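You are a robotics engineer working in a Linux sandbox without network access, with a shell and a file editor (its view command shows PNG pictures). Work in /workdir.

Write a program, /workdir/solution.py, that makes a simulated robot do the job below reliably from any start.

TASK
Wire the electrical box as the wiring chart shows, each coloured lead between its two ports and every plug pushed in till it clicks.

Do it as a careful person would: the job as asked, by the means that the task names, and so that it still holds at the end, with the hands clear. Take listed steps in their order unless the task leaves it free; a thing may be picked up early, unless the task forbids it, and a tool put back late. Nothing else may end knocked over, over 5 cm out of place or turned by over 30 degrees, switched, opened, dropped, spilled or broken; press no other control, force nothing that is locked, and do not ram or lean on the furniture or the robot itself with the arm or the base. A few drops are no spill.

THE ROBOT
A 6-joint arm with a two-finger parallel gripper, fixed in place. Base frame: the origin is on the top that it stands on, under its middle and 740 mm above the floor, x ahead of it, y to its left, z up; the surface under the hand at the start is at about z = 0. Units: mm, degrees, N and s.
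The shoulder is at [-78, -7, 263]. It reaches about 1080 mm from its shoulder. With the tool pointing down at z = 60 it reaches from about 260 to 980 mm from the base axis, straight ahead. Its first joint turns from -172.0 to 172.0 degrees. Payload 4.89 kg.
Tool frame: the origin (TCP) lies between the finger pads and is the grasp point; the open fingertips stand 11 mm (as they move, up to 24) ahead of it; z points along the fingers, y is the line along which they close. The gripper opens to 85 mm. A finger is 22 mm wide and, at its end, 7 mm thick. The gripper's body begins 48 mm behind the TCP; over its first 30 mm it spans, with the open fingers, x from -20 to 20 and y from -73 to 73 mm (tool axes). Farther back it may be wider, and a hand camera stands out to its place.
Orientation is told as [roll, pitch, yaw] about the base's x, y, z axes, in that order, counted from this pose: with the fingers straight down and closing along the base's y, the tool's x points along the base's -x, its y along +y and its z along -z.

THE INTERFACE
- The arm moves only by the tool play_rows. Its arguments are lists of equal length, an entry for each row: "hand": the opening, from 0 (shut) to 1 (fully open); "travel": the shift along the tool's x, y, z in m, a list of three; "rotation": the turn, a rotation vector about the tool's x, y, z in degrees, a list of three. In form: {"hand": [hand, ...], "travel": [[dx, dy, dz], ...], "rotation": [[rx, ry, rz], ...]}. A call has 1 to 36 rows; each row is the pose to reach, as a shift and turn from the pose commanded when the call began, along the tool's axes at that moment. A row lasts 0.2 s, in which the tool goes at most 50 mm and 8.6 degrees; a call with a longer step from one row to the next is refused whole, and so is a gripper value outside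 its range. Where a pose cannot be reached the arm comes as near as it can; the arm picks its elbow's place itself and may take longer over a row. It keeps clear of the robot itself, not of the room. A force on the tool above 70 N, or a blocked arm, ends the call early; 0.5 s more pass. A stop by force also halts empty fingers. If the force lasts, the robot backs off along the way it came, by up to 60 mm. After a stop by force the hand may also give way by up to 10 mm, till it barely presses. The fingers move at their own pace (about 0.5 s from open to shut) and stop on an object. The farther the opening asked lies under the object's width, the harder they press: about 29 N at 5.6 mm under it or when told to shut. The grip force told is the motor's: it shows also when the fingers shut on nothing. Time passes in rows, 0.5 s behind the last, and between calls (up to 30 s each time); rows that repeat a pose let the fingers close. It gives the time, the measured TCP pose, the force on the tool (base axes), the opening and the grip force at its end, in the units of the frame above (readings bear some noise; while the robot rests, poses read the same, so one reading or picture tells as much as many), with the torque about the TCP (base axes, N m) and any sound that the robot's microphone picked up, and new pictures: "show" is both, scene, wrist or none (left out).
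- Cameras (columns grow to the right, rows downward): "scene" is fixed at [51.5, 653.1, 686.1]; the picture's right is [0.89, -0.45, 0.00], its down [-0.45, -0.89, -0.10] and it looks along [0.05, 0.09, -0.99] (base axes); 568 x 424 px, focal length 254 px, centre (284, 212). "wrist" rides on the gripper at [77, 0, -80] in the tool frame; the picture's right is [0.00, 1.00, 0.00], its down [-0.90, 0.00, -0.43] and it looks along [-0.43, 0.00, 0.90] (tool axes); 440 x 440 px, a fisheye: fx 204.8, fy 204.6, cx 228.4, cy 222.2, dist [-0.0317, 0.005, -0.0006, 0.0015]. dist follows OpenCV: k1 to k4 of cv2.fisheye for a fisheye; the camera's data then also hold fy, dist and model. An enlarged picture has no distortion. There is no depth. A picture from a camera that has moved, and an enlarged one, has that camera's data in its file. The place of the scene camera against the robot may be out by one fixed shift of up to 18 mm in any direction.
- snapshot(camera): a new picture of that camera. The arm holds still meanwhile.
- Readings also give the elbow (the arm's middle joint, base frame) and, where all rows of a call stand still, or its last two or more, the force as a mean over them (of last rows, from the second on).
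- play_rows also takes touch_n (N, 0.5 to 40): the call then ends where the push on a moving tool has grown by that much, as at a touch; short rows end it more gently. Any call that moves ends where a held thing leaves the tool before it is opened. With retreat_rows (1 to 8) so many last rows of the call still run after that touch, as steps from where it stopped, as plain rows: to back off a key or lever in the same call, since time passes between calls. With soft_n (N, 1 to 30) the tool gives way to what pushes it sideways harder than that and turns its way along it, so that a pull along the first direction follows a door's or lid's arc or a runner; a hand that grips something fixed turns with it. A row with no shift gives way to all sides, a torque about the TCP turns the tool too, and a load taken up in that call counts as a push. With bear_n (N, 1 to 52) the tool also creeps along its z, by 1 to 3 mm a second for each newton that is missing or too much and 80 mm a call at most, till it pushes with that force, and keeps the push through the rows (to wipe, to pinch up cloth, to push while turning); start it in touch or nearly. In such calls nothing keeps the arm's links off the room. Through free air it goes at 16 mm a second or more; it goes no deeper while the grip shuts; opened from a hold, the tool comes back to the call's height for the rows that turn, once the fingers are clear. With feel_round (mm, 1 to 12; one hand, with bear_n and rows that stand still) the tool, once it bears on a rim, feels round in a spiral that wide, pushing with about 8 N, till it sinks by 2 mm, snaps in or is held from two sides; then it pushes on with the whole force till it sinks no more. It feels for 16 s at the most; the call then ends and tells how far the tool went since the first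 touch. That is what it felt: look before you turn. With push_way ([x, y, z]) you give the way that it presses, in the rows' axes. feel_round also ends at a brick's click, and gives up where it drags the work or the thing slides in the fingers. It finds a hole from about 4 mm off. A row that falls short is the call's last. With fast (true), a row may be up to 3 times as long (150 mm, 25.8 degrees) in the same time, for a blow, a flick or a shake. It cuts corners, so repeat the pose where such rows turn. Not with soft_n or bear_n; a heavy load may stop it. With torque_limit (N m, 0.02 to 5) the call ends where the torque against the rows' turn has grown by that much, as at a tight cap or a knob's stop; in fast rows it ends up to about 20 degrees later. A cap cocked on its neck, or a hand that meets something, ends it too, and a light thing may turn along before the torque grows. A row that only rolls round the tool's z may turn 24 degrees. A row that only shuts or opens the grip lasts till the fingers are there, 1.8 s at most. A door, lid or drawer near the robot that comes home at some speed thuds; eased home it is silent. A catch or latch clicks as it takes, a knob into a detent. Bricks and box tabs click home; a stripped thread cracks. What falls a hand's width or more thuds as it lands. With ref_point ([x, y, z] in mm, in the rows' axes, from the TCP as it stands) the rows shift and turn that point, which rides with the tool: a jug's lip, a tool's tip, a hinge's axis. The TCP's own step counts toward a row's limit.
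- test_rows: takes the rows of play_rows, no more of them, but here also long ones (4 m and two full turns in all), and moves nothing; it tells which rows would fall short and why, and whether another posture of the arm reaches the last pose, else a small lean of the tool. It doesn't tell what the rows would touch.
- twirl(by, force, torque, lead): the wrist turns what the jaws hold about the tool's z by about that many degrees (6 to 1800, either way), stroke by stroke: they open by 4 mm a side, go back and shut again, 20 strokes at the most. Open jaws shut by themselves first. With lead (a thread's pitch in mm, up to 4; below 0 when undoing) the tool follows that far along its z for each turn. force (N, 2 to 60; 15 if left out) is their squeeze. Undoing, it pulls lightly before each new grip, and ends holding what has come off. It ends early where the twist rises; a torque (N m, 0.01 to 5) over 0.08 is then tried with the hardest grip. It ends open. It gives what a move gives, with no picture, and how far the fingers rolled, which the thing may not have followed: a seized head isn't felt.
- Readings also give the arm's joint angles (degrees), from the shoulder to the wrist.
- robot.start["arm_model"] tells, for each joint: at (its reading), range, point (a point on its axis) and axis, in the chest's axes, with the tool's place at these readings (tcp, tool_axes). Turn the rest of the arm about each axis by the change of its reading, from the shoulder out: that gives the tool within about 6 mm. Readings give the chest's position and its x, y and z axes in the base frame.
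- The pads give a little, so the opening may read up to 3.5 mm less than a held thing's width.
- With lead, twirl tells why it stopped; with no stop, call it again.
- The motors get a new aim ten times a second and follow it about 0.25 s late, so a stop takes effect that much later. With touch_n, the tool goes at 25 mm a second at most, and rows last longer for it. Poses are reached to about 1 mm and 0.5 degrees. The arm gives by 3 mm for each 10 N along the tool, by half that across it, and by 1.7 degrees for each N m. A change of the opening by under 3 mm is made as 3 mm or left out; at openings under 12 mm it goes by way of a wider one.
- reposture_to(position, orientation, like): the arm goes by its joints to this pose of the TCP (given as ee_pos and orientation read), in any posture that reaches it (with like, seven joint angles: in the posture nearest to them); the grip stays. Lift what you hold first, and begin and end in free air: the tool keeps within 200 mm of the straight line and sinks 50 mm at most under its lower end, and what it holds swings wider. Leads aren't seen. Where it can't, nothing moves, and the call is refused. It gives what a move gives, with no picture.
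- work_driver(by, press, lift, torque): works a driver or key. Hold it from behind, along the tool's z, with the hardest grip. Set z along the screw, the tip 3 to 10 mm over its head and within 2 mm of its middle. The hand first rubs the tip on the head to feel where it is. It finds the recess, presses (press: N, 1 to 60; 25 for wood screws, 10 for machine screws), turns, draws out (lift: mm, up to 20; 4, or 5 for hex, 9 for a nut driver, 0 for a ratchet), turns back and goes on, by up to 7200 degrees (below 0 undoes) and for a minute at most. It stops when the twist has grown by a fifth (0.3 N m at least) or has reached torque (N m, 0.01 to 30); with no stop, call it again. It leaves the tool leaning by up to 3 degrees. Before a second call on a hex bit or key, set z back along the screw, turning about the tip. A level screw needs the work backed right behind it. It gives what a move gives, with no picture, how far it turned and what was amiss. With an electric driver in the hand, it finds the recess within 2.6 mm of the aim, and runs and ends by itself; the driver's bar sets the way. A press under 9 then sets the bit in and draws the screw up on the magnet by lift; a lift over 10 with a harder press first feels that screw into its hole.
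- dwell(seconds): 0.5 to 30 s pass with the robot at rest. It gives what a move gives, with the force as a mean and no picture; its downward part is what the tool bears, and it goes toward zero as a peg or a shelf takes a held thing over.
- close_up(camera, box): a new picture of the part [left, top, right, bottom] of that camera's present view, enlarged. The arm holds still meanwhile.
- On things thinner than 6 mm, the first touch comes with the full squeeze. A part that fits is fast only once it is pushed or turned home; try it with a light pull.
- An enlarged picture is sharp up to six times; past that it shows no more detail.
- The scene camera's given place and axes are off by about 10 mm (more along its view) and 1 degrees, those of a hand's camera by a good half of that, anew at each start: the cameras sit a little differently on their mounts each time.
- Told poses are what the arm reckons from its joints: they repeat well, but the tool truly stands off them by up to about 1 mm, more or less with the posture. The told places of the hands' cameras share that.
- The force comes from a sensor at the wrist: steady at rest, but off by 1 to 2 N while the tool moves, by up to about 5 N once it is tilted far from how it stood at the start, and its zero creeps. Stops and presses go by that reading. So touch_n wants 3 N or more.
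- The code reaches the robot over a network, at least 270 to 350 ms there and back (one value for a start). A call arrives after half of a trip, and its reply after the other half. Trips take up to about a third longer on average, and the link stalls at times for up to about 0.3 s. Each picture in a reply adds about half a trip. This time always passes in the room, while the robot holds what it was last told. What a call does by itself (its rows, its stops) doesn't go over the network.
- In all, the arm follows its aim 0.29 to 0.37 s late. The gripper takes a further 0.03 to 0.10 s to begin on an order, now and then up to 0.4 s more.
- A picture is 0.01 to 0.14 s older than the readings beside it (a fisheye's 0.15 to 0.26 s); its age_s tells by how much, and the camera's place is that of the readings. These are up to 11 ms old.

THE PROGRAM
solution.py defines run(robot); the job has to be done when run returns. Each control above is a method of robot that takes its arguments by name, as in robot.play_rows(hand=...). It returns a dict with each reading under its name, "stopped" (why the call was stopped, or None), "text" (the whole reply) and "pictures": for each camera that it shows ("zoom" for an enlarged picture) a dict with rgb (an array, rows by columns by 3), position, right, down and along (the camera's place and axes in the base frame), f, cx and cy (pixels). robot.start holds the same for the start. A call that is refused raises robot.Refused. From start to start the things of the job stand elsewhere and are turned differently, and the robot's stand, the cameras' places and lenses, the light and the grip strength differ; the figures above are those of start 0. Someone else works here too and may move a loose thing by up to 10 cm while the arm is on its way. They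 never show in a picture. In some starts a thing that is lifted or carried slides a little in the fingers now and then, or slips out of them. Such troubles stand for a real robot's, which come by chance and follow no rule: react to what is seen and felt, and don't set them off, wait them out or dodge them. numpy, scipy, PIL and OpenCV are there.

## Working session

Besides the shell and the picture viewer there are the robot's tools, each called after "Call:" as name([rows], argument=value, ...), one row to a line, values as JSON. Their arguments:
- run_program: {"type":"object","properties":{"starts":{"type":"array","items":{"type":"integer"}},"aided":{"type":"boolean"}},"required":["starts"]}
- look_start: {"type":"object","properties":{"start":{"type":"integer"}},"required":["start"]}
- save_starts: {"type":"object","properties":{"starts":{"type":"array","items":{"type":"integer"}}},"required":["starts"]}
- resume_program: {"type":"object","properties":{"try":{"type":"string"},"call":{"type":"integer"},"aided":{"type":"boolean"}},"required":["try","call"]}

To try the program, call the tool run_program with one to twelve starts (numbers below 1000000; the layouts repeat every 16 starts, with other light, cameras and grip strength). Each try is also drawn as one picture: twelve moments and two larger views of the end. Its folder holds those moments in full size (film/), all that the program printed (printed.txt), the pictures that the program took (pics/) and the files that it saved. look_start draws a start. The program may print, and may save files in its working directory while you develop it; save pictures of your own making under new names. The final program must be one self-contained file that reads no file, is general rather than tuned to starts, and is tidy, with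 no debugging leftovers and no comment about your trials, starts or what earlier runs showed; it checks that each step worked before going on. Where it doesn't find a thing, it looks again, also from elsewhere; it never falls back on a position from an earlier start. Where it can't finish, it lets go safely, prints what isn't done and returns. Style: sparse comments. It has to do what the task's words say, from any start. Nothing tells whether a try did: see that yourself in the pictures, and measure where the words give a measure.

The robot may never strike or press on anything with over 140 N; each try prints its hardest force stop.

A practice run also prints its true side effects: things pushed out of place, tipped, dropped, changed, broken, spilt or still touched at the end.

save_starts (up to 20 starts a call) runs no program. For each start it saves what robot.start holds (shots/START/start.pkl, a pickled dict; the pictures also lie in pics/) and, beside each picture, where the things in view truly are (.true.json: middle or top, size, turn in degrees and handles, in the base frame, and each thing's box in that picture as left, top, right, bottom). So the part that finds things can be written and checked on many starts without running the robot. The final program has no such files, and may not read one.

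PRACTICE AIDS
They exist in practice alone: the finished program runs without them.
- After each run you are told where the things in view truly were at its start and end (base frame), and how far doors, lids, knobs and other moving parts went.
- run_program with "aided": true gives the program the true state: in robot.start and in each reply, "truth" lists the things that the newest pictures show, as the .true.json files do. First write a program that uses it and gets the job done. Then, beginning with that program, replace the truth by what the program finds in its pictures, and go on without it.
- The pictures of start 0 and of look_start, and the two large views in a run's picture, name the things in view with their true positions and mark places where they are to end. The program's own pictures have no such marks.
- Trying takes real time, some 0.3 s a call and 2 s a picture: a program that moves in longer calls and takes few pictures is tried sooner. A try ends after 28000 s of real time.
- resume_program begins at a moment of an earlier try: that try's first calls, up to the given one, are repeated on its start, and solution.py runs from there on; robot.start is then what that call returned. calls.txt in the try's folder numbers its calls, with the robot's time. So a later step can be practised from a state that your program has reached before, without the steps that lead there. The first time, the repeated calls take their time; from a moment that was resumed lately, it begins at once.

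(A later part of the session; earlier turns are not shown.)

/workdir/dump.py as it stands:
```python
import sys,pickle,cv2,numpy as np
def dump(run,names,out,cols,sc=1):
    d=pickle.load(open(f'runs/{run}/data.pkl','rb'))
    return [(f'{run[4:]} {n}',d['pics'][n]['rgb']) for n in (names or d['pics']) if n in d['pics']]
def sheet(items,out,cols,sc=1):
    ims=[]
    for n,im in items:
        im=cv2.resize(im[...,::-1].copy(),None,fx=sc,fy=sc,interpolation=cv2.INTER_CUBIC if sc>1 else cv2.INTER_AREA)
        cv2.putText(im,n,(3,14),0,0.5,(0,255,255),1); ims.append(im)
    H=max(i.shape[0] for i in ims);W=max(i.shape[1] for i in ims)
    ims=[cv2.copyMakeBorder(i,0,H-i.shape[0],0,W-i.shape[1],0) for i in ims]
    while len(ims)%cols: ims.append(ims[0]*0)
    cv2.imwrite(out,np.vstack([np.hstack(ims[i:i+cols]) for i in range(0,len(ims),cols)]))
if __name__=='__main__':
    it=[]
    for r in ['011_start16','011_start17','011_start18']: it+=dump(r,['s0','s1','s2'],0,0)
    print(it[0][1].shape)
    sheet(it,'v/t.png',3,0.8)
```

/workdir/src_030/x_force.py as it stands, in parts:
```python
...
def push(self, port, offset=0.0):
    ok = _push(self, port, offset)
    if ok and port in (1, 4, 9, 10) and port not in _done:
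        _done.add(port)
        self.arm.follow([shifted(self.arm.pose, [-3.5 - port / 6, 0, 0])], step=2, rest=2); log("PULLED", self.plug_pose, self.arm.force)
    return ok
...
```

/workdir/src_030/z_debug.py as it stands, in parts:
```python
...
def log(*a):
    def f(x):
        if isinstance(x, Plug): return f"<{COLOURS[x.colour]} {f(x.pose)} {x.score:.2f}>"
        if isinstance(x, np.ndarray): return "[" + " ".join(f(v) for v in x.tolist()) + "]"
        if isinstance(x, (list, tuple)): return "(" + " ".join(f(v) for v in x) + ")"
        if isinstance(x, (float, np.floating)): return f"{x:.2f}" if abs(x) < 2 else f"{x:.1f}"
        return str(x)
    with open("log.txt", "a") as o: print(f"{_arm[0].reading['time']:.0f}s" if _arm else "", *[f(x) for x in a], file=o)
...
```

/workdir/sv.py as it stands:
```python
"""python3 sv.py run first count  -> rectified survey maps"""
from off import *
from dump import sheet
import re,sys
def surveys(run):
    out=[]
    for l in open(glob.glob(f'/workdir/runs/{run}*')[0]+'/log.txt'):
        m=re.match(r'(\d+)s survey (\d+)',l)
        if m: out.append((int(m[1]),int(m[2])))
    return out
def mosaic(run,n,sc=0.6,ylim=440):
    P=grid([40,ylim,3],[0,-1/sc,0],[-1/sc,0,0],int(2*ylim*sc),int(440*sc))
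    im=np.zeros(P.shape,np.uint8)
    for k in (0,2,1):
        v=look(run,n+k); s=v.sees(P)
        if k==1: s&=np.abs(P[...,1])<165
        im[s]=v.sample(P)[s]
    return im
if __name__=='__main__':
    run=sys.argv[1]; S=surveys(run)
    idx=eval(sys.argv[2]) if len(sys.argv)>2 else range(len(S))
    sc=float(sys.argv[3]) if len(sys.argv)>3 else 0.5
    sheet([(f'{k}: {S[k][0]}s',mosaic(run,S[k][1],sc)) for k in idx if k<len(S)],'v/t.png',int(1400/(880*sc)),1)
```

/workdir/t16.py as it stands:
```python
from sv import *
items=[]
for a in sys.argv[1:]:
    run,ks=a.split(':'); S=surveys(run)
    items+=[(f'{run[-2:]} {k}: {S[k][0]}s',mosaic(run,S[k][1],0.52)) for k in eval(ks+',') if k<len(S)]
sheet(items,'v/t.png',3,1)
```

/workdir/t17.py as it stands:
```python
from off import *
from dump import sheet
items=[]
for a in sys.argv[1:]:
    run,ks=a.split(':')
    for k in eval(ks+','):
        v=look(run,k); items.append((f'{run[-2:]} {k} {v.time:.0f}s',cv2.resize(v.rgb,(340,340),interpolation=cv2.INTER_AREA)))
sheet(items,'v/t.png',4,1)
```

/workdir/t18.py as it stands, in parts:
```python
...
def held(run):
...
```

Call:
run_program(starts=[61,62,63,64,66,49,67,68,69,70,71,72])

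```text
start 61: the program ran to its end; ended at 1357 s after 860 calls; force stops 0; side effects: none; picture: runs/031_start61/film.png
truly, at the start (base frame, mm): green lead middle [-9.0, 888.0, 3.0]; green plug middle [92.0, 925.0, 7.0], turned -84.0 degrees; green plug middle [98.0, 874.0, 7.0], turned -83.0 degrees; red lead middle [77.0, 725.0, 3.0]; red plug middle [184.0, 722.0, 7.0], turned -106.0 degrees; red plug middle [170.0, 672.0, 7.0], turned -106.0 degrees; orange lead middle [74.0, 584.0, 4.0]; orange plug middle [177.0, 591.0, 7.0], turned -95.0 degrees; orange plug middle [172.0, 539.0, 7.0], turned -95.0 degrees; yellow lead middle [-21.0, 607.0, 3.0]; yellow plug middle [83.0, 583.0, 7.0], turned -117.0 degrees; yellow plug middle [59.0, 537.0, 7.0], turned -117.0 degrees; blue lead middle [-2.0, 451.0, 3.0]; blue plug middle [104.0, 472.0, 7.0], turned -92.0 degrees; blue plug middle [101.0, 420.0, 7.0], turned -92.0 degrees; white lead middle [37.0, 297.0, 3.0]
truly, at the end (base frame, mm): green lead middle [146.0, 519.0, 34.0]; green plug middle [209.0, 562.0, 106.0], turned -90.0 degrees; green plug middle [209.0, 440.0, 40.0], turned -90.0 degrees; red lead middle [116.0, 727.0, 51.0]; red plug middle [209.0, 790.0, 106.0], turned -90.0 degrees; red plug middle [209.0, 696.0, 40.0], turned -90.0 degrees; orange lead middle [120.0, 447.0, 53.0]; orange plug middle [209.0, 410.0, 106.0], turned -90.0 degrees; orange plug middle [209.0, 504.0, 40.0], turned -89.0 degrees; yellow lead middle [112.0, 703.0, 64.0]; yellow plug middle [209.0, 760.0, 40.0], turned -90.0 degrees; yellow plug middle [209.0, 638.0, 106.0], turned -90.0 degrees; blue lead middle [117.0, 641.0, 59.0]; blue plug middle [209.0, 568.0, 40.0], turned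 -90.0 degrees; blue plug middle [209.0, 714.0, 106.0], turned 90.0 degrees; white lead middle [129.0, 547.0, 48.0]
All six leads are plugged in as the chart shows.

start 62: the program ran to its end; ended at 970 s after 594 calls; force stops 0; side effects: none; picture: runs/031_start62/film.png
truly, at the start (base frame, mm): green lead middle [455.0, -178.0, 3.0]; green plug middle [456.0, -70.0, 7.0], turned -15.0 degrees; green plug middle [507.0, -84.0, 7.0], turned -15.0 degrees; red lead middle [450.0, -286.0, 4.0]; red plug middle [457.0, -179.0, 7.0], turned -18.0 degrees; red plug middle [507.0, -196.0, 7.0], turned -18.0 degrees; orange lead middle [669.0, -171.0, 4.0]; orange plug middle [617.0, -77.0, 7.0], turned 16.0 degrees; orange plug middle [667.0, -64.0, 7.0], turned 16.0 degrees; yellow lead middle [750.0, -170.0, 9.0]; yellow plug middle [761.0, -67.0, 7.0], turned -18.0 degrees; yellow plug middle [811.0, -83.0, 7.0], turned -18.0 degrees; blue lead middle [695.0, -242.0, 3.0]; blue plug middle [725.0, -139.0, 7.0], turned -31.0 degrees; blue plug middle [771.0, -165.0, 7.0], turned -30.0 degrees; white lead middle [1004.0, -246.0, 3.0]
truly, at the end (base frame, mm): green lead middle [736.0, -125.0, 48.0]; green plug middle [810.0, -41.0, 40.0], turned 0.0 degrees; green plug middle [688.0, -41.0, 106.0], turned 0.0 degrees; red lead middle [503.0, -127.0, 49.0]; red plug middle [554.0, -41.0, 40.0], turned -1.0 degrees; red plug middle [460.0, -41.0, 106.0], turned 0.0 degrees; orange lead middle [783.0, -131.0, 68.0]; orange plug middle [840.0, -41.0, 106.0], turned 0.0 degrees; orange plug middle [746.0, -41.0, 40.0], turned 0.0 degrees; yellow lead middle [544.0, -135.0, 55.0]; yellow plug middle [490.0, -41.0, 40.0], turned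 0.0 degrees; yellow plug middle [612.0, -41.0, 106.0], turned 0.0 degrees; blue lead middle [597.0, -124.0, 48.0]; blue plug middle [682.0, -41.0, 40.0], turned -1.0 degrees; blue plug middle [536.0, -41.0, 106.0], turned 0.0 degrees; white lead middle [716.0, -128.0, 54.0]
All six leads are plugged in as the chart shows.

start 63: the program ran to its end; ended at 1021 s after 601 calls; force stops 0; side effects: none; picture: runs/031_start63/film.png
truly, at the start (base frame, mm): green lead middle [327.0, -223.0, 3.0]; green plug middle [245.0, -154.0, 7.0], turned 37.0 degrees; green plug middle [287.0, -123.0, 7.0], turned 37.0 degrees; red lead middle [424.0, -315.0, 3.0]; red plug middle [379.0, -218.0, 7.0], turned 11.0 degrees; red plug middle [430.0, -208.0, 7.0], turned 11.0 degrees; orange lead middle [545.0, -245.0, 3.0]; orange plug middle [488.0, -155.0, 7.0], turned 21.0 degrees; orange plug middle [536.0, -138.0, 7.0], turned 17.0 degrees; yellow lead middle [625.0, -282.0, 3.0]; yellow plug middle [615.0, -179.0, 7.0], turned -9.0 degrees; yellow plug middle [661.0, -180.0, 7.0], turned -11.0 degrees; blue lead middle [815.0, -279.0, 3.0]; blue plug middle [771.0, -180.0, 7.0], turned 13.0 degrees; blue plug middle [821.0, -172.0, 7.0], turned 10.0 degrees; white lead middle [945.0, -311.0, 3.0]
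truly, at the end (base frame, mm): green lead middle [693.0, -173.0, 49.0]; green plug middle [760.0, -91.0, 40.0], turned -1.0 degrees; green plug middle [638.0, -91.0, 106.0], turned 0.0 degrees; red lead middle [445.0, -179.0, 51.0]; red plug middle [504.0, -91.0, 40.0], turned 0.0 degrees; red plug middle [410.0, -91.0, 106.0], turned 1.0 degrees; orange lead middle [727.0, -180.0, 56.0]; orange plug middle [790.0, -91.0, 106.0], turned 0.0 degrees; orange plug middle [696.0, -91.0, 40.0], turned 0.0 degrees; yellow lead middle [510.0, -182.0, 46.0]; yellow plug middle [440.0, -91.0, 40.0], turned 0.0 degrees; yellow plug middle [562.0, -91.0, 106.0], turned 0.0 degrees; blue lead middle [547.0, -174.0, 45.0]; blue plug middle [632.0, -91.0, 40.0], turned -1.0 degrees; blue plug middle [486.0, -91.0, 106.0], turned 0.0 degrees; white lead middle [648.0, -184.0, 52.0]
All six leads are plugged in as the chart shows.

start 64: the program ran to its end; ended at 835 s after 512 calls; force stops 0; side effects: none; picture: runs/031_start64/film.png
truly, at the start (base frame, mm): green lead middle [95.0, 807.0, 3.0]; green plug middle [192.0, 818.0, 7.0], turned -82.0 degrees; green plug middle [199.0, 766.0, 7.0], turned -82.0 degrees; red lead middle [-41.0, 712.0, 3.0]; red plug middle [38.0, 783.0, 7.0], turned -62.0 degrees; red plug middle [63.0, 737.0, 7.0], turned -62.0 degrees; orange lead middle [72.0, 682.0, 3.0]; orange plug middle [174.0, 715.0, 7.0], turned -86.0 degrees; orange plug middle [178.0, 663.0, 7.0], turned -86.0 degrees; yellow lead middle [82.0, 548.0, 3.0]; yellow plug middle [189.0, 553.0, 7.0], turned -102.0 degrees; yellow plug middle [179.0, 502.0, 7.0], turned -101.0 degrees; blue lead middle [31.0, 446.0, 3.0]; blue plug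 middle [138.0, 457.0, 7.0], turned -98.0 degrees; blue plug middle [131.0, 406.0, 7.0], turned -98.0 degrees; white lead middle [-32.0, 356.0, 3.0]
truly, at the end (base frame, mm): green lead middle [119.0, 523.0, 48.0]; green plug middle [209.0, 562.0, 106.0], turned -90.0 degrees; green plug middle [209.0, 440.0, 40.0], turned -90.0 degrees; red lead middle [113.0, 752.0, 50.0]; red plug middle [209.0, 790.0, 106.0], turned -90.0 degrees; red plug middle [209.0, 696.0, 40.0], turned -90.0 degrees; orange lead middle [120.0, 445.0, 51.0]; orange plug middle [209.0, 410.0, 106.0], turned -90.0 degrees; orange plug middle [209.0, 504.0, 40.0], turned -90.0 degrees; yellow lead middle [116.0, 692.0, 47.0]; yellow plug middle [209.0, 760.0, 40.0], turned -90.0 degrees; yellow plug middle [209.0, 638.0, 106.0], turned -90.0 degrees; blue lead middle [113.0, 631.0, 72.0]; blue plug middle [209.0, 714.0, 106.0], turned -90.0 degrees; blue plug middle [209.0, 568.0, 40.0], turned -90.0 degrees; white lead middle [124.0, 567.0, 62.0]
All six leads are plugged in as the chart shows.

start 66: the program ran to its end; ended at 948 s after 623 calls; force stops 0; side effects: none; picture: runs/031_start66/film.png
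truly, at the start (base frame, mm): green lead middle [941.0, -114.0, 3.0]; green plug middle [997.0, -206.0, 7.0], turned -163.0 degrees; green plug middle [947.0, -221.0, 7.0], turned -163.0 degrees; red lead middle [839.0, -72.0, 3.0]; red plug middle [896.0, -162.0, 7.0], turned -162.0 degrees; red plug middle [847.0, -178.0, 7.0], turned -162.0 degrees; orange lead middle [745.0, -70.0, 3.0]; orange plug middle [791.0, -167.0, 7.0], turned -168.0 degrees; orange plug middle [740.0, -177.0, 7.0], turned -168.0 degrees; yellow lead middle [567.0, -74.0, 3.0]; yellow plug middle [593.0, -178.0, 7.0], turned 180.0 degrees; yellow plug middle [541.0, -178.0, 7.0], turned 180.0 degrees; blue lead middle [321.0, -71.0, 3.0]; blue plug middle [354.0, -173.0, 7.0], turned -176.0 degrees; blue plug middle [302.0, -177.0, 7.0], turned -176.0 degrees; white lead middle [233.0, -126.0, 3.0]
truly, at the end (base frame, mm): green lead middle [509.0, -116.0, 46.0]; green plug middle [562.0, -209.0, 106.0], turned -180.0 degrees; green plug middle [440.0, -209.0, 40.0], turned 180.0 degrees; red lead middle [737.0, -109.0, 62.0]; red plug middle [790.0, -209.0, 106.0], turned -180.0 degrees; red plug middle [696.0, -209.0, 40.0], turned -180.0 degrees; orange lead middle [445.0, -121.0, 49.0]; orange plug middle [410.0, -209.0, 106.0], turned 180.0 degrees; orange plug middle [504.0, -209.0, 40.0], turned -180.0 degrees; yellow lead middle [694.0, -125.0, 51.0]; yellow plug middle [638.0, -209.0, 106.0], turned 180.0 degrees; yellow plug middle [760.0, -209.0, 40.0], turned -180.0 degrees; blue lead middle [648.0, -115.0, 57.0]; blue plug middle [568.0, -209.0, 40.0], turned 0.0 degrees; blue plug middle [714.0, -209.0, 106.0], turned 0.0 degrees; white lead middle [553.0, -117.0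, 52.0]
All six leads are plugged in as the chart shows.

start 49: the program ran to its end; ended at 916 s after 543 calls; force stops 0; side effects: none; picture: runs/031_start49/film.png
truly, at the start (base frame, mm): green lead middle [350.0, -298.0, 3.0]; green plug middle [299.0, -204.0, 7.0], turned 15.0 degrees; green plug middle [349.0, -191.0, 7.0], turned 15.0 degrees; red lead middle [502.0, -349.0, 3.0]; red plug middle [419.0, -281.0, 7.0], turned 37.0 degrees; red plug middle [461.0, -250.0, 7.0], turned 37.0 degrees; orange lead middle [583.0, -235.0, 3.0]; orange plug middle [559.0, -131.0, 7.0], turned -1.0 degrees; orange plug middle [611.0, -132.0, 7.0], turned -1.0 degrees; yellow lead middle [711.0, -193.0, 3.0]; yellow plug middle [728.0, -128.0, 7.0], turned 15.0 degrees; yellow plug middle [778.0, -115.0, 7.0], turned 15.0 degrees; blue lead middle [769.0, -300.0, 3.0]; blue plug middle [738.0, -197.0, 7.0], turned 3.0 degrees; blue plug middle [790.0, -194.0, 7.0], turned 3.0 degrees; white lead middle [879.0, -341.0, 3.0]
truly, at the end (base frame, mm): green lead middle [695.0, -172.0, 46.0]; green plug middle [760.0, -91.0, 40.0], turned 0.0 degrees; green plug middle [638.0, -91.0, 106.0], turned 0.0 degrees; red lead middle [446.0, -180.0, 53.0]; red plug middle [504.0, -91.0, 40.0], turned 0.0 degrees; red plug middle [410.0, -91.0, 106.0], turned 0.0 degrees; orange lead middle [740.0, -190.0, 57.0]; orange plug middle [696.0, -91.0, 40.0], turned 0.0 degrees; orange plug middle [790.0, -91.0, 106.0], turned 0.0 degrees; yellow lead middle [502.0, -173.0, 60.0]; yellow plug middle [440.0, -91.0, 40.0], turned 1.0 degrees; yellow plug middle [562.0, -91.0, 106.0], turned 180.0 degrees; blue lead middle [548.0, -173.0, 48.0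]; blue plug middle [632.0, -91.0, 40.0], turned 0.0 degrees; blue plug middle [486.0, -91.0, 106.0], turned 0.0 degrees; white lead middle [647.0, -183.0, 47.0]
All six leads are plugged in as the chart shows.

start 67: the program ran to its end; ended at 1216 s after 760 calls; force stops 1, the hardest at 70 N; side effects: none; picture: runs/031_start67/film.png
truly, at the start (base frame, mm): green lead middle [913.0, -106.0, 3.0]; green plug middle [872.0, -206.0, 7.0], turned 144.0 degrees; green plug middle [830.0, -175.0, 7.0], turned 144.0 degrees; red lead middle [831.0, 21.0, 3.0]; red plug middle [811.0, -84.0, 7.0], turned 155.0 degrees; red plug middle [764.0, -62.0, 7.0], turned 155.0 degrees; orange lead middle [716.0, -39.0, 3.0]; orange plug middle [738.0, -144.0, 7.0], turned 178.0 degrees; orange plug middle [686.0, -142.0, 7.0], turned 178.0 degrees; yellow lead middle [565.0, -8.0, 3.0]; yellow plug middle [587.0, -113.0, 7.0], turned 178.0 degrees; yellow plug middle [535.0, -111.0, 7.0], turned 178.0 degrees; blue lead middle [310.0, -76.0, 3.0]; blue plug middle [392.0, -146.0, 7.0], turned -145.0 degrees; blue plug middle [349.0, -176.0, 7.0], turned -145.0 degrees; white lead middle [188.0, -131.0, 3.0]
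truly, at the end (base frame, mm): green lead middle [510.0, -116.0, 47.0]; green plug middle [562.0, -209.0, 106.0], turned -180.0 degrees; green plug middle [440.0, -209.0, 40.0], turned 180.0 degrees; red lead middle [738.0, -109.0, 62.0]; red plug middle [790.0, -209.0, 106.0], turned -180.0 degrees; red plug middle [696.0, -209.0, 40.0], turned -180.0 degrees; orange lead middle [445.0, -121.0, 48.0]; orange plug middle [410.0, -209.0, 106.0], turned 180.0 degrees; orange plug middle [504.0, -209.0, 40.0], turned -180.0 degrees; yellow lead middle [698.0, -123.0, 53.0]; yellow plug middle [638.0, -209.0, 106.0], turned 180.0 degrees; yellow plug middle [760.0, -209.0, 40.0], turned -180.0 degrees; blue lead middle [649.0, -117.0, 49.0]; blue plug middle [714.0, -209.0, 106.0], turned -180.0 degrees; blue plug middle [568.0, -209.0, 40.0], turned 180.0 degrees; white lead middle [856.0, 87.0, 10.0]
Not done: white in 3, white in FLOW

start 68: the program ran to its end; ended at 1797 s after 1117 calls; force stops 0; side effects: none; picture: runs/031_start68/film.png
truly, at the start (base frame, mm): green lead middle [364.0, 85.0, 4.0]; green plug middle [306.0, 177.0, 7.0], turned 16.0 degrees; green plug middle [356.0, 191.0, 7.0], turned 16.0 degrees; red lead middle [401.0, 11.0, 3.0]; red plug middle [369.0, 113.0, 7.0], turned 3.0 degrees; red plug middle [421.0, 116.0, 7.0], turned 3.0 degrees; orange lead middle [535.0, -19.0, 3.0]; orange plug middle [496.0, 80.0, 7.0], turned 7.0 degrees; orange plug middle [548.0, 87.0, 7.0], turned 7.0 degrees; yellow lead middle [843.0, 15.0, 3.0]; yellow plug middle [805.0, 115.0, 7.0], turned 7.0 degrees; yellow plug middle [856.0, 122.0, 7.0], turned 7.0 degrees; blue lead middle [781.0, -85.0, 3.0]; blue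 plug middle [797.0, 22.0, 7.0], turned -22.0 degrees; blue plug middle [845.0, 2.0, 7.0], turned -22.0 degrees; white lead middle [989.0, 60.0, 3.0]
truly, at the end (base frame, mm): green lead middle [738.0, 24.0, 29.0]; green plug middle [696.0, -3.0, 21.0], turned 157.0 degrees; green plug middle [810.0, 159.0, 40.0], turned 0.0 degrees; red lead middle [468.0, 97.0, 62.0]; red plug middle [554.0, 159.0, 40.0], turned 0.0 degrees; red plug middle [460.0, 159.0, 106.0], turned -1.0 degrees; orange lead middle [785.0, 73.0, 40.0]; orange plug middle [746.0, 159.0, 40.0], turned 0.0 degrees; orange plug middle [840.0, 159.0, 106.0], turned -1.0 degrees; yellow lead middle [557.0, 67.0, 47.0]; yellow plug middle [490.0, 159.0, 40.0], turned 0.0 degrees; yellow plug middle [612.0, 159.0, 106.0], turned 0.0 degrees; blue lead middle [600.0, 78.0, 48.0]; blue plug middle [682.0, 159.0, 40.0], turned -1.0 degrees; blue plug middle [536.0, 159.0, 106.0], turned 0.0 degrees; white lead middle [698.0, 70.0, 43.0]
Not done: green in VALVE

start 69: the program ran to its end; ended at 922 s after 542 calls; force stops 0; side effects: none; picture: runs/031_start69/film.png
truly, at the start (base frame, mm): green lead middle [978.0, -83.0, 3.0]; green plug middle [1014.0, -184.0, 7.0], turned -175.0 degrees; green plug middle [962.0, -189.0, 7.0], turned -175.0 degrees; red lead middle [776.0, -67.0, 3.0]; red plug middle [810.0, -143.0, 7.0], turned -145.0 degrees; red plug middle [767.0, -173.0, 7.0], turned -145.0 degrees; orange lead middle [723.0, 7.0, 3.0]; orange plug middle [760.0, -93.0, 7.0], turned -173.0 degrees; orange plug middle [709.0, -99.0, 7.0], turned -173.0 degrees; yellow lead middle [571.0, 2.0, 3.0]; yellow plug middle [649.0, -71.0, 7.0], turned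 -147.0 degrees; yellow plug middle [605.0, -99.0, 7.0], turned -147.0 degrees; blue lead middle [427.0, 21.0, 3.0]; blue plug middle [477.0, -65.0, 7.0], turned -170.0 degrees; blue plug middle [428.0, -94.0, 7.0], turned -170.0 degrees; white lead middle [408.0, 20.0, 6.0]
truly, at the end (base frame, mm): green lead middle [558.0, -114.0, 49.0]; green plug middle [612.0, -209.0, 106.0], turned -180.0 degrees; green plug middle [490.0, -209.0, 40.0], turned 180.0 degrees; red lead middle [826.0, -126.0, 53.0]; red plug middle [840.0, -209.0, 106.0], turned -180.0 degrees; red plug middle [746.0, -209.0, 40.0], turned -180.0 degrees; orange lead middle [495.0, -121.0, 50.0]; orange plug middle [460.0, -209.0, 106.0], turned 180.0 degrees; orange plug middle [554.0, -209.0, 40.0], turned -180.0 degrees; yellow lead middle [739.0, -121.0, 56.0]; yellow plug middle [688.0, -209.0, 106.0], turned 180.0 degrees; yellow plug middle [810.0, -209.0, 40.0], turned -180.0 degrees; blue lead middle [681.0, -114.0, 63.0]; blue plug middle [764.0, -209.0, 106.0], turned -180.0 degrees; blue plug middle [618.0, -209.0, 40.0], turned -180.0 degrees; white lead middle [613.0, -128.0, 54.0]
All six leads are plugged in as the chart shows.

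start 70: the program ran to its end; ended at 1623 s after 1126 calls; force stops 0; side effects: none; picture: runs/031_start70/film.png
truly, at the start (base frame, mm): green lead middle [309.0, 60.0, 3.0]; green plug middle [318.0, 167.0, 7.0], turned -19.0 degrees; green plug middle [367.0, 150.0, 7.0], turned -19.0 degrees; red lead middle [494.0, -37.0, 3.0]; red plug middle [425.0, 46.0, 7.0], turned 26.0 degrees; red plug middle [472.0, 68.0, 7.0], turned 26.0 degrees; orange lead middle [582.0, 16.0, 3.0]; orange plug middle [592.0, 123.0, 7.0], turned -19.0 degrees; orange plug middle [641.0, 106.0, 7.0], turned -19.0 degrees; yellow lead middle [741.0, -23.0, 3.0]; yellow plug middle [704.0, 78.0, 7.0], turned 6.0 degrees; yellow plug middle [756.0, 83.0, 7.0], turned 6.0 degrees; blue lead middle [889.0, -39.0, 3.0]; blue plug middle [825.0, 47.0, 7.0], turned 23.0 degrees; blue plug middle [873.0, 67.0, 7.0], turned 23.0 degrees; white lead middle [888.0, 58.0, 4.0]
truly, at the end (base frame, mm): green lead middle [746.0, 72.0, 53.0]; green plug middle [810.0, 159.0, 40.0], turned 0.0 degrees; green plug middle [688.0, 159.0, 106.0], turned 0.0 degrees; red lead middle [559.0, 46.0, 22.0]; red plug middle [553.0, 158.0, 40.0], turned -3.0 degrees; red plug middle [633.0, 108.0, 14.0], turned -87.0 degrees; orange lead middle [787.0, 59.0, 63.0]; orange plug middle [746.0, 159.0, 40.0], turned 0.0 degrees; orange plug middle [840.0, 159.0, 106.0], turned 0.0 degrees; yellow lead middle [557.0, 63.0, 55.0]; yellow plug middle [490.0, 159.0, 40.0], turned 0.0 degrees; yellow plug middle [612.0, 159.0, 106.0], turned 0.0 degrees; blue lead middle [599.0, 73.0, 51.0]; blue plug middle [682.0, 159.0, 40.0], turned -1.0 degrees; blue plug middle [536.0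, 159.0, 106.0], turned 0.0 degrees; white lead middle [690.0, 73.0, 70.0]
Not done: red in COMP

start 71: the program ran to its end; ended at 786 s after 453 calls; force stops 0; side effects: none; picture: runs/031_start71/film.png
truly, at the start (base frame, mm): green lead middle [-71.0, 869.0, 3.0]; green plug middle [21.0, 925.0, 7.0], turned -73.0 degrees; green plug middle [36.0, 875.0, 7.0], turned -73.0 degrees; red lead middle [84.0, 722.0, 11.0]; red plug middle [188.0, 712.0, 7.0], turned -108.0 degrees; red plug middle [172.0, 663.0, 7.0], turned -108.0 degrees; orange lead middle [0.0, 746.0, 3.0]; orange plug middle [107.0, 749.0, 7.0], turned -103.0 degrees; orange plug middle [96.0, 698.0, 7.0], turned -103.0 degrees; yellow lead middle [50.0, 474.0, 3.0]; yellow plug middle [128.0, 547.0, 7.0], turned -61.0 degrees; yellow plug middle [154.0, 501.0, 7.0], turned -61.0 degrees; blue lead middle [-52.0, 400.0, 3.0]; blue plug middle [27.0, 473.0, 7.0], turned -61.0 degrees; blue plug middle [52.0, 428.0, 7.0], turned -61.0 degrees; white lead middle [-4.0, 322.0, 3.0]
truly, at the end (base frame, mm): green lead middle [116.0, 509.0, 47.0]; green plug middle [209.0, 562.0, 106.0], turned -90.0 degrees; green plug middle [209.0, 440.0, 40.0], turned -90.0 degrees; red lead middle [109.0, 747.0, 64.0]; red plug middle [209.0, 790.0, 106.0], turned -90.0 degrees; red plug middle [209.0, 696.0, 40.0], turned -90.0 degrees; orange lead middle [121.0, 444.0, 49.0]; orange plug middle [209.0, 410.0, 106.0], turned -90.0 degrees; orange plug middle [209.0, 504.0, 40.0], turned -90.0 degrees; yellow lead middle [111.0, 699.0, 60.0]; yellow plug middle [209.0, 760.0, 40.0], turned -90.0 degrees; yellow plug middle [209.0, 638.0, 106.0], turned -90.0 degrees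; blue lead middle [115.0, 630.0, 70.0]; blue plug middle [209.0, 714.0, 106.0], turned -90.0 degrees; blue plug middle [209.0, 568.0, 40.0], turned -90.0 degrees; white lead middle [124.0, 567.0, 63.0]
All six leads are plugged in as the chart shows.

start 72: the program ran to its end; ended at 890 s after 511 calls; force stops 0; side effects: none; picture: runs/031_start72/film.png
truly, at the start (base frame, mm): green lead middle [53.0, 857.0, 3.0]; green plug middle [147.0, 909.0, 7.0], turned -76.0 degrees; green plug middle [160.0, 858.0, 7.0], turned -76.0 degrees; red lead middle [-19.0, 781.0, 3.0]; red plug middle [88.0, 797.0, 7.0], turned -96.0 degrees; red plug middle [82.0, 745.0, 7.0], turned -96.0 degrees; orange lead middle [89.0, 573.0, 3.0]; orange plug middle [195.0, 566.0, 7.0], turned -106.0 degrees; orange plug middle [181.0, 516.0, 7.0], turned -106.0 degrees; yellow lead middle [101.0, 448.0, 4.0]; yellow plug middle [195.0, 435.0, 7.0], turned -115.0 degrees; yellow plug middle [173.0, 387.0, 7.0], turned -115.0 degrees; blue lead middle [-41.0, 523.0, 3.0]; blue plug middle [66.0, 536.0, 7.0], turned -97.0 degrees; blue plug middle [60.0, 485.0, 7.0], turned -97.0 degrees; white lead middle [-83.0, 395.0, 3.0]
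truly, at the end (base frame, mm): green lead middle [112.0, 499.0, 57.0]; green plug middle [209.0, 562.0, 106.0], turned -90.0 degrees; green plug middle [209.0, 440.0, 40.0], turned -90.0 degrees; red lead middle [114.0, 752.0, 47.0]; red plug middle [209.0, 790.0, 106.0], turned -90.0 degrees; red plug middle [209.0, 696.0, 40.0], turned -90.0 degrees; orange lead middle [129.0, 448.0, 45.0]; orange plug middle [209.0, 410.0, 106.0], turned -90.0 degrees; orange plug middle [209.0, 504.0, 40.0], turned -90.0 degrees; yellow lead middle [129.0, 700.0, 56.0]; yellow plug middle [209.0, 638.0, 106.0], turned -90.0 degrees; yellow plug middle [209.0, 760.0, 40.0], turned -90.0 degrees; blue lead middle [117.0, 649.0, 49.0]; blue plug middle [209.0, 714.0, 106.0], turned -90.0 degrees; blue plug middle [209.0, 568.0, 40.0], turned -90.0 degrees; white lead middle [114.0, 556.0, 56.0]
All six leads are plugged in as the chart shows.
```

```bash
cd /workdir && python3 rep.py 031; grep -n -B8 -A6 "STOP stopped.*force" runs/031_start67/log.txt | grep -v survey | cut -c1-210; awk '$1+0>=250' runs/031_start67/log.txt | grep -E "TUG|next .white|grasp .white" | cut -c1-170
```

```text
031_start49 |0b slip|1r=1|2b=3|3y=0|4o=4|5w=2|6g=5|7g=9|8y propped|11TUGy nocord|12y=8|13w=10|14o~|15o=11|16b=7|17r=6 PROUD10 OK
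031_start61 |0y=0|1o=4|2r=1|3w~|4b=3|5g=5|6w=2|7g=9|8b=7|9o=11|10y~|11w=10|12r=6|13y slip GONE1 GONE6 GONE7|14r notin GONE3|15b the plug has slid|16r=1|17b the plug has slid|18b=3|19b=7|20r=6|23TUGy|24y=8 PROUD9 OK
031_start62 |0g=5|1y=0|2b=3|3o=4|4r=1|5w nocarry|6w nocarry STOPR STOPR|7w~|8w=2|9w~|10w=10|11r=6|12o=11|13g=9|14y the plug has slid|15y=8|16b=7 OK
031_start63 |0o=4|1y STOPL slip|2y=0|3b=3|4r=1|5g STOPR STOPR~|6g the plug has slid|7g=5|8w~|9w=2|10g=9|11w=10|12r=6|13b=7|14y=8|15o=11 OK
031_start64 |0y=0|1b=3|2o=4|3r=1|4w=2|5g~|6g~|7g=5|8g=9|9r=6|10w=10|11o=11|12b~|13y=8|14b=7 OK
031_start66 |0o=4|1r=1|2y=0|3w~|4w~|5g~|6g=5|7w=2|8b~|9b=3|10g=9|11y=8|12b=7|13w=10|14r=6|15o=11 OK
031_start67 |0o=4|1r=1|2y the plug has slid|3g=5|4y=0|5w~|6w~|7w~|8b~|9b STOPF slip|10b=3|12w covered|15TUGw|16w~|17w covered|18w covered|19w covered|22TUGw|23w finger|24w~|25b=7|26g=9|27o=11|28y=8|29r=6 FAIL
031_start68 |0b=3|1o=4|2w=2|3r=1|4g the plug has slid STOPR STOPR|5y=0|6g nocarry|7g=5 PROUD1 PROUD5|8y=8|9g propped|10w~|11w=10|14TUGg|15o=11|16b=7|17r nocarry|18g~|19g~|20g noclose|21r nocarry|22g~|23g~|24g~|25g~|26g the plug has slid|29TUGr|30r~|31r~|32r=6|33g notin|34g notin FAIL
031_start69 |0o=4|1r=1|2y=0|3w=2|4b=3|5g~|6g=5|7w=10|8b=7|9g=9|12TUGy|13o=11|14y=8|15r~|18TUGr|19r=6 OK
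031_start70 |0r=1|1y=0|2o~|3o=4|4w=2|5b=3|6g~|7g~|8g=5|9g=9|10b=7|11w notin|12r the plug has slid|13y=8|15w~|17o=11 nohold nohold|24w~|25w~|26w~|27w noclose|29r nograsp|31r nograsp|33r nograsp|35r nograsp|38TUGr|39w nocarry nohold nohold|46w STOPL noclose|47w noclose|49r nograsp nohold|55TUGw|56w=10 nohold FAIL
031_start71 |0y=0|1r=1|2b=3|3o=4|4g=5|5w=2|6w~|7g=9|8w=10|9o=11|10b=7|11r=6|12y=8 OK
031_start72 |0r=1|1y=0|2b=3|3g=5|4w=2|5o~|6o=4|7o=11|8g=9|9w=10|10b=7|13TUGr stopped in row 11:|14r=6|15y~|16y=8 OK
104-514s carry [-78.3 -211.5 115.0 35.5] [-103.7 -154.3 115.0 35.5] [-120.0 -140.0 80.0 35.4] [-110.0 -140.0 40.0 35.4] [-110.0 -140.0 30.0 35.4]
105-528s STAGED
107-536s costs ((blue 7.0 0 ) (white 10.7 0 tug))
108-536s next <blue [-109.6 -143.2 7.0 32.4 0.00 0.00] 0.84> 3
109-542s examine 83 <blue [-110.1 -139.6 7.0 36.6 0.00 0.00] 1.00>
110-547s grasp <blue [-110.3 -139.6 7.1 36.8 1.49 0.44] 0.46> 3.2 (0 41 0) -1.50 5.2 [0.00 0.00 45.0]
111-547s nearer 84 <blue [-110.3 -139.4 7.1 36.8 0.58 0.27] 0.46>
112:552s STOP stopped in row 1: the force on the tool passed its limit at  [-120.5 -147.1 30.2 36.8 41.0 0.00] [-119.8 -144.9 35.1 37.2 42.2 0.30] [2.5 0.20 6.9]
113-552s width 17.7 [0.78 2.2 5.0 0.38 1.20 0.30] [2.5 0.20 6.9]
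114-552s carry [-90.0 -171.2 280.0 25.8] [-90.0 -171.2 390.0 25.8] [-197.5 -148.0 390.0 -60.0] [-197.5 -148.0 340.0 -60.0] [-195.0 -32.0 170.0 -48.0] [-100.0 -32.0 70.0 0.00] [-44.0 -32.0 47.5 0.00]
115-557s TROUBLE the plug slipped out
117-568s costs ((blue 13.8 0 ) (white 15.7 1 tug))
118-568s next <blue [-49.1 -243.9 7.0 5.7 0.00 0.00] 0.92> 3
372s next <white [13.2 -417.0 7.0 11.9 0.00 0.00] 0.87> 2
385s grasp <white [13.9 -416.9 6.9 12.0 0.82 0.99] 0.47> 2.5 (0 -15 0) 0 1.50 [0.00 0.00 45.0]
414s next <white [-101.9 -81.7 7.0 55.9 0.00 0.00] 0.91> 2
425s grasp <white [-102.0 -80.7 9.1 57.2 -0.02 90.0] 0.56> 2.4 (0 0 0) 0 5.2 [0.00 0.00 45.0]
454s next <white [-55.6 -283.1 7.0 -22.4 0.00 0.00] 1.01> 2
464s grasp <white [-55.2 -281.9 6.8 -25.5 -1.33 -1.87] 0.56> 4.1 (0 15 0) 13 5.2 [0.00 0.00 45.0]
640s next <white [-98.3 -57.2 7.0 -27.0 0.00 0.00] 0.84> 2
685s TUG white [-224.0 24.1 24.5 176.4 0.00 0.00] 151.6 [-98.4 -56.9 7.0] [-285.0 300.0 27.0 176.4 0.00 0.00]
728s next <white [-116.7 301.3 7.0 10.8 0.00 0.00] 0.93> 2
744s grasp <white [-116.0 299.9 9.3 6.4 0.05 89.8] 0.50> 3.8 (180 0 0) 13 5.2 [0.00 0.00 45.0]
776s next <white [-106.5 294.9 7.0 7.1 0.00 0.00] 0.99> 2
796s next <white [-106.6 294.7 7.0 7.0 0.00 0.00] 0.98> 2
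815s next <white [-106.2 295.1 7.0 7.4 0.00 0.00] 1.01> 2
857s TUG white [-281.5 257.6 24.5 17.5 0.00 0.00] 183.3 [31.4 -233.8 7.0] [-285.0 300.0 27.0 17.5 0.00 0.00]
892s next <white [-132.2 301.4 7.0 -8.1 0.00 0.00] 0.91> 2
903s grasp <white [-132.2 299.4 8.9 -8.3 0.02 90.0] 0.53> 2.7 (0 0 0) 0 1.50 [0.00 0.00 45.0]
918s next <white [-111.7 335.2 7.0 10.6 0.00 0.00] 0.92> 2
929s grasp <white [-111.1 334.1 9.2 10.0 0.01 90.3] 0.55> 2.9 (0 0 10) 0 1.50 [0.00 0.00 45.0]
```

```bash
cd /workdir && python3 t16.py 031_start67:5,6,7,8,9,12,16,17,23 031_start68:8,11,15,17,18,22,26,30,34
```

```text
(no output)
```

View /workdir/v/t.png

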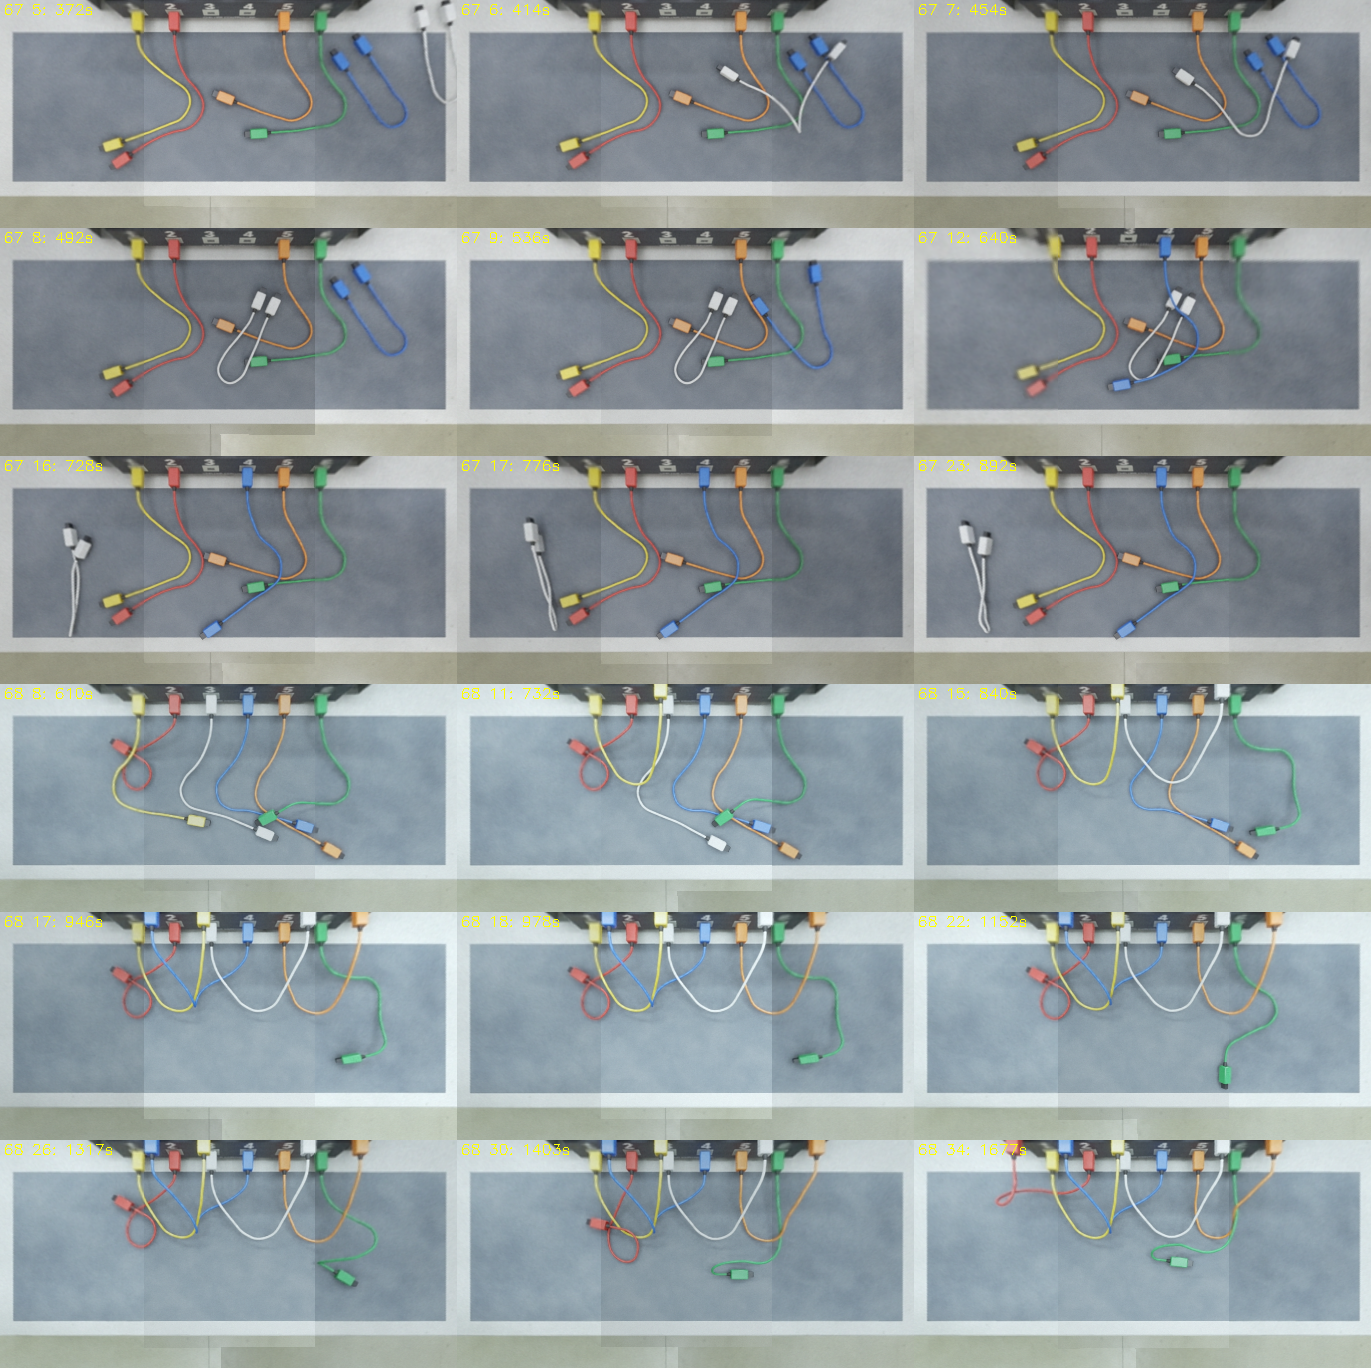

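```bash
cd /workdir && cat > t26.py <<'E'
import glob,sys,re
for r in sorted(sum([glob.glob(f'runs/{a}*') for a in sys.argv[1:]],[])):
    cur=None
    for l in open(r+'/log.txt'):
        w=l.split()
        if w[1]=='grasp': cur=[r[5:8]+r[-2:],w[0],re.sub(r'\.\d+','',l.split('grasp ')[1].split('> ')[0][1:-5]),l.split('> ')[1].split(' [')[0]]; held=[];push=[]
        if cur is None: continue
        if w[1]=='width': cur.append('w'+w[2])
        if w[1]=='TOUCHED': cur.append('T')
        if w[1]=='held': held.append(w[2]+re.search(r'\[[^\]]*\]',l)[0])
        if w[1]=='push': push.append(w[2])
        if w[1]=='TROUBLE' and ('slid' in l or 'go in' in l): print(*cur,'SLID' if 'slid' in l else 'NOTIN',held[0],held[-1] if len(held)>1 else '',push[:3]); cur=None
E
python3 t26.py 030 031
```

```text
03049 548s yellow [-149 61 6 2 1 1] 0.73 (0 35 0) -1.50 5.2 w18.1 NOTIN 81[3.4 0.18 5.5 -1.70 -3.1 -0.23] 90[-1.56 0.02 -0.32 0.85 -2.8 -0.95] ['-17.2', '-20.8', '-16.6']
03049 941s yellow [-223 171 15 80 -1 -38] 1.54 (180 -35 0) -1.50 5.2 w18.4 NOTIN 131[0.76 -0.80 -0.22 -0.43 0.01 -0.93] 139[-1.02 0.25 -0.00 -0.24 -0.02 0.03] ['-26.1', '-23.6', '-25.4']
03049 1117s yellow [-185 117 10 66 0 -7] 1.90 (180 -29 0) -1.50 5.2 w18.1 NOTIN 154[0.50 0.06 0.01 -0.16 -0.04 -0.61] 160[-0.75 -0.34 -0.09 0.08 0.04 -0.31] ['-19.5', '-20.6', '-26.2']
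03063 396s green [-214 290 7 54 0 0] 1.35 (180 -41 0) -1.50 1.50 w17.9 NOTIN 56[-1.29 0.95 -0.56 -0.18 0.11 -0.97] 62[-0.23 0.30 -0.08 -0.10 -0.00 -0.28] ['-26.8', '-27.0', '-26.8']
03065 114s blue [-121 -137 7 3 2 0] 0.31 (0 35 0) -1.50 5.2 w18.0 SLID 23[0.15 -0.22 -0.89 0.26 0.39 -0.17] 25[-2.5 -0.21 -0.58 -0.08 -1.40 -0.02] ['-19.5', '-19.0']
03066 1215s white [-268 -123 7 -141 4 0] 1.15 (180 -35 0) -1.50 1.50 w17.9 NOTIN 202[-1.06 -1.30 -1.04 -0.82 -0.17 -0.66] 209[0.06 -0.17 -0.05 -0.06 -0.01 -0.01] ['-27.0', '-26.4', '-25.2']
03161 798s red [-47 105 7 3 1 0] 4.2 (0 41 0) -1.50 5.2 w18.4 NOTIN 127[0.56 -0.22 -1.61 0.74 -5.0 -0.21] 135[0.25 0.15 -0.07 -0.37 -1.45 -0.10] ['-25.2', '-24.3', '-24.6']
03161 922s blue [-165 101 14 7 -8 8] 0.92 (0 35 0) -1.50 5.2 w18.4 SLID 143[0.55 0.33 -0.52 1.19 0.23 1.00]  []
03161 1033s blue [-168 -12 11 -2 -13 0] 0.67 (0 29 0) -1.50 5.2 w18.0 SLID 159[2.0 0.13 -1.15 0.39 0.91 -0.30]  []
03162 789s yellow [-193 63 7 -91 1 -0] 0.07 (0 35 0) -1.50 1.50 w18.2 SLID 125[1.01 -0.50 -8.7 -0.06 18.2 0.67] 126[-4.5 -0.22 -0.85 0.55 3.3 -0.15] ['-19.5']
03163 446s green [-148 330 7 63 1 -0] 1.43 (180 -41 0) -1.50 5.2 w17.9 SLID 63[-0.53 0.91 -2.4 0.19 -0.68 0.12] 65[-4.0 0.03 -0.30 0.60 -0.03 -0.11] ['-20.0']
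03167 182s yellow [-113 -65 7 -2 1 -0] 0.07 (0 35 0) -1.50 1.50 w18.0 SLID 31[0.61 -0.14 -9.9 -0.87 9.2 0.03] 33[-3.2 0.11 -0.28 0.26 2.7 0.05] ['-18.9']
03168 295s green [-153 171 7 54 0 -0] 0.65 (0 35 0) -6 5.2 w17.9 SLID 46[1.54 -0.05 -4.8 1.07 -19.2 -0.69] 51[-5.4 0.14 -15.5 -0.82 -57.1 0.61] ['-21.6', '-13.5']
03168 1329s green [-223 -218 7 -120 0 -0] 0.17 (0 35 0) -1.50 1.50 w17.9 SLID 222[-10.5 0.14 5.5 -0.31 17.9 0.34]  []
03168 1567s green [-217 -100 7 -90 0 -0] 0.23 (0 29 0) -1.50 1.50 w17.9 NOTIN 266[-0.24 0.41 0.64 0.83 5.7 0.70] 274[-0.20 0.29 0.25 -0.02 0.13 0.19] ['-24.9', '-24.6', '-24.8']
03168 1688s green [-194 -68 7 -96 0 -0] 0.22 (0 41 0) -1.50 1.50 w17.9 NOTIN 282[-1.30 0.60 0.56 0.57 -1.31 -0.31] 288[-0.30 0.10 0.43 0.13 0.58 0.20] ['-24.9', '-24.3', '-25.1']
03170 660s white [-276 103 7 120 -11 0] 1.14 (180 -35 0) -1.50 1.50 w17.9 NOTIN 100[0.77 0.18 -0.17 -0.09 0.02 0.00] 106[-0.29 -0.14 -0.09 -0.06 0.01 0.03] ['-24.5', '-24.3', '-25.0']
03170 779s red [-198 -4 7 -98 1 0] 0.07 (0 35 0) -1.50 1.50 w17.9 SLID 114[3.9 -0.95 -6.1 2.6 26.6 0.61]  []
```

```bash
cd /workdir && f(){ awk -v a=$2 -v b=$3 '$1+0>=a && $1+0<=b' runs/$1/log.txt | grep -E "held|push|press|eased|TROUBLE" | cut -c1-150 | head -$4; echo; }; f 030_start65 114 200 8; f 031_start62 789 860 8; f 031_start67 182 260 8; f 031_start68 1567 1680 9; f 030_start49 548 640 10; python3 t17.py 031_start62:125,126 031_start67:31,33 030_start65:23,25 031_start68:266,270 030_start49:81,83 031_start70:100,114
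```

```text
142s held 23 [0.15 -0.22 -0.89 0.26 0.39 -0.17] (0.51 0.51 0.51) 18.0
150s push -19.5 [-2.3 0.51 0.60] 
152s press -16.5 [-19.4 2.2 -0.78] 
153s eased -16.5 [-4.3 -0.09 3.2]
156s held 24 [-2.2 -0.03 -0.25 0.13 -0.28 0.11] (0.52 0.54 0.53) 18.0
164s push -19.0 [-2.3 0.21 0.70] 
166s press -16.1 [-18.6 1.89 -0.28] 
168s eased -16.0 [-3.8 -0.39 3.5]

804s held 125 [1.01 -0.50 -8.7 -0.06 18.2 0.67] (0.42 0.42 0.42) 18.2
813s push -19.5 [-0.10 -0.30 0.10] 
815s press -14.5 [-17.3 1.00 -0.38] 
816s eased -14.5 [-4.4 1.00 1.80]
820s held 126 [-4.5 -0.22 -0.85 0.55 3.3 -0.15] (0.49 0.49 0.49) 17.5
820s TROUBLE the plug has slid too far in the fingers
860s held 134 [-1.59 -0.38 0.40 1.68 0.37 0.35] (0.48 0.48 0.48) 18.2

211s held 31 [0.61 -0.14 -9.9 -0.87 9.2 0.03] (0.55 0.55 0.54) 18.0
214s held 32 [0.26 -0.21 -0.24 0.36 0.25 0.16] (0.57 0.57 0.57) 18.0
223s push -18.9 [-1.10 2.2 -0.10] 
225s press -14.3 [-18.1 0.85 3.0] 
226s eased -13.9 [-4.0 3.6 1.40]
230s held 33 [-3.2 0.11 -0.28 0.26 2.7 0.05] (0.59 0.59 0.59) 18.0
230s TROUBLE the plug has slid too far in the fingers

1582s held 266 [-0.24 0.41 0.64 0.83 5.7 0.70] (0.37 0.36 0.37) 17.9
1584s held 267 [-0.09 -0.01 -0.24 0.03 0.14 0.04] (0.37 0.37 0.37) 17.9
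1591s push -24.9 [0.40 2.00 1.20] 
1594s held 268 [-0.22 0.16 1.07 0.95 2.6 0.79] (0.38 0.39 0.39) 17.9
1597s held 269 [0.04 0.06 -0.10 0.36 0.24 0.14] (0.37 0.37 0.37) 17.9
1604s push -24.6 [-1.69 3.1 0.90] 
1607s held 270 [0.65 0.28 -0.44 0.15 -0.03 0.11] (0.36 0.36 0.36) 17.9
1615s push -24.8 [-1.80 1.40 0.70] 
1618s held 271 [-0.33 -0.23 -0.04 -0.04 -0.20 0.04] (0.37 0.36 0.37) 17.9

561s held 81 [3.4 0.18 5.5 -1.70 -3.1 -0.23] (0.30 0.32 0.32) 18.4
563s held 82 [0.47 0.29 0.28 -0.14 0.03 -0.17] (0.30 0.30 0.30) 18.4
572s push -17.2 [-10.0 -2.2 -1.80] 
574s press -11.5 [-18.7 -2.3 -1.69] 
575s eased -11.7 [-10.1 -3.6 0.40]
579s held 83 [-0.97 -0.31 -2.0 0.31 -8.0 0.13] (0.36 0.36 0.35) 18.1
581s held 84 [0.19 0.00 0.25 -0.16 0.12 0.01] (0.36 0.36 0.36) 18.1
590s push -20.8 [-7.7 0.90 -2.5] 
592s press -15.2 [-18.0 -0.71 -2.8] 
593s eased -15.1 [-4.6 -1.10 -4.5]
```

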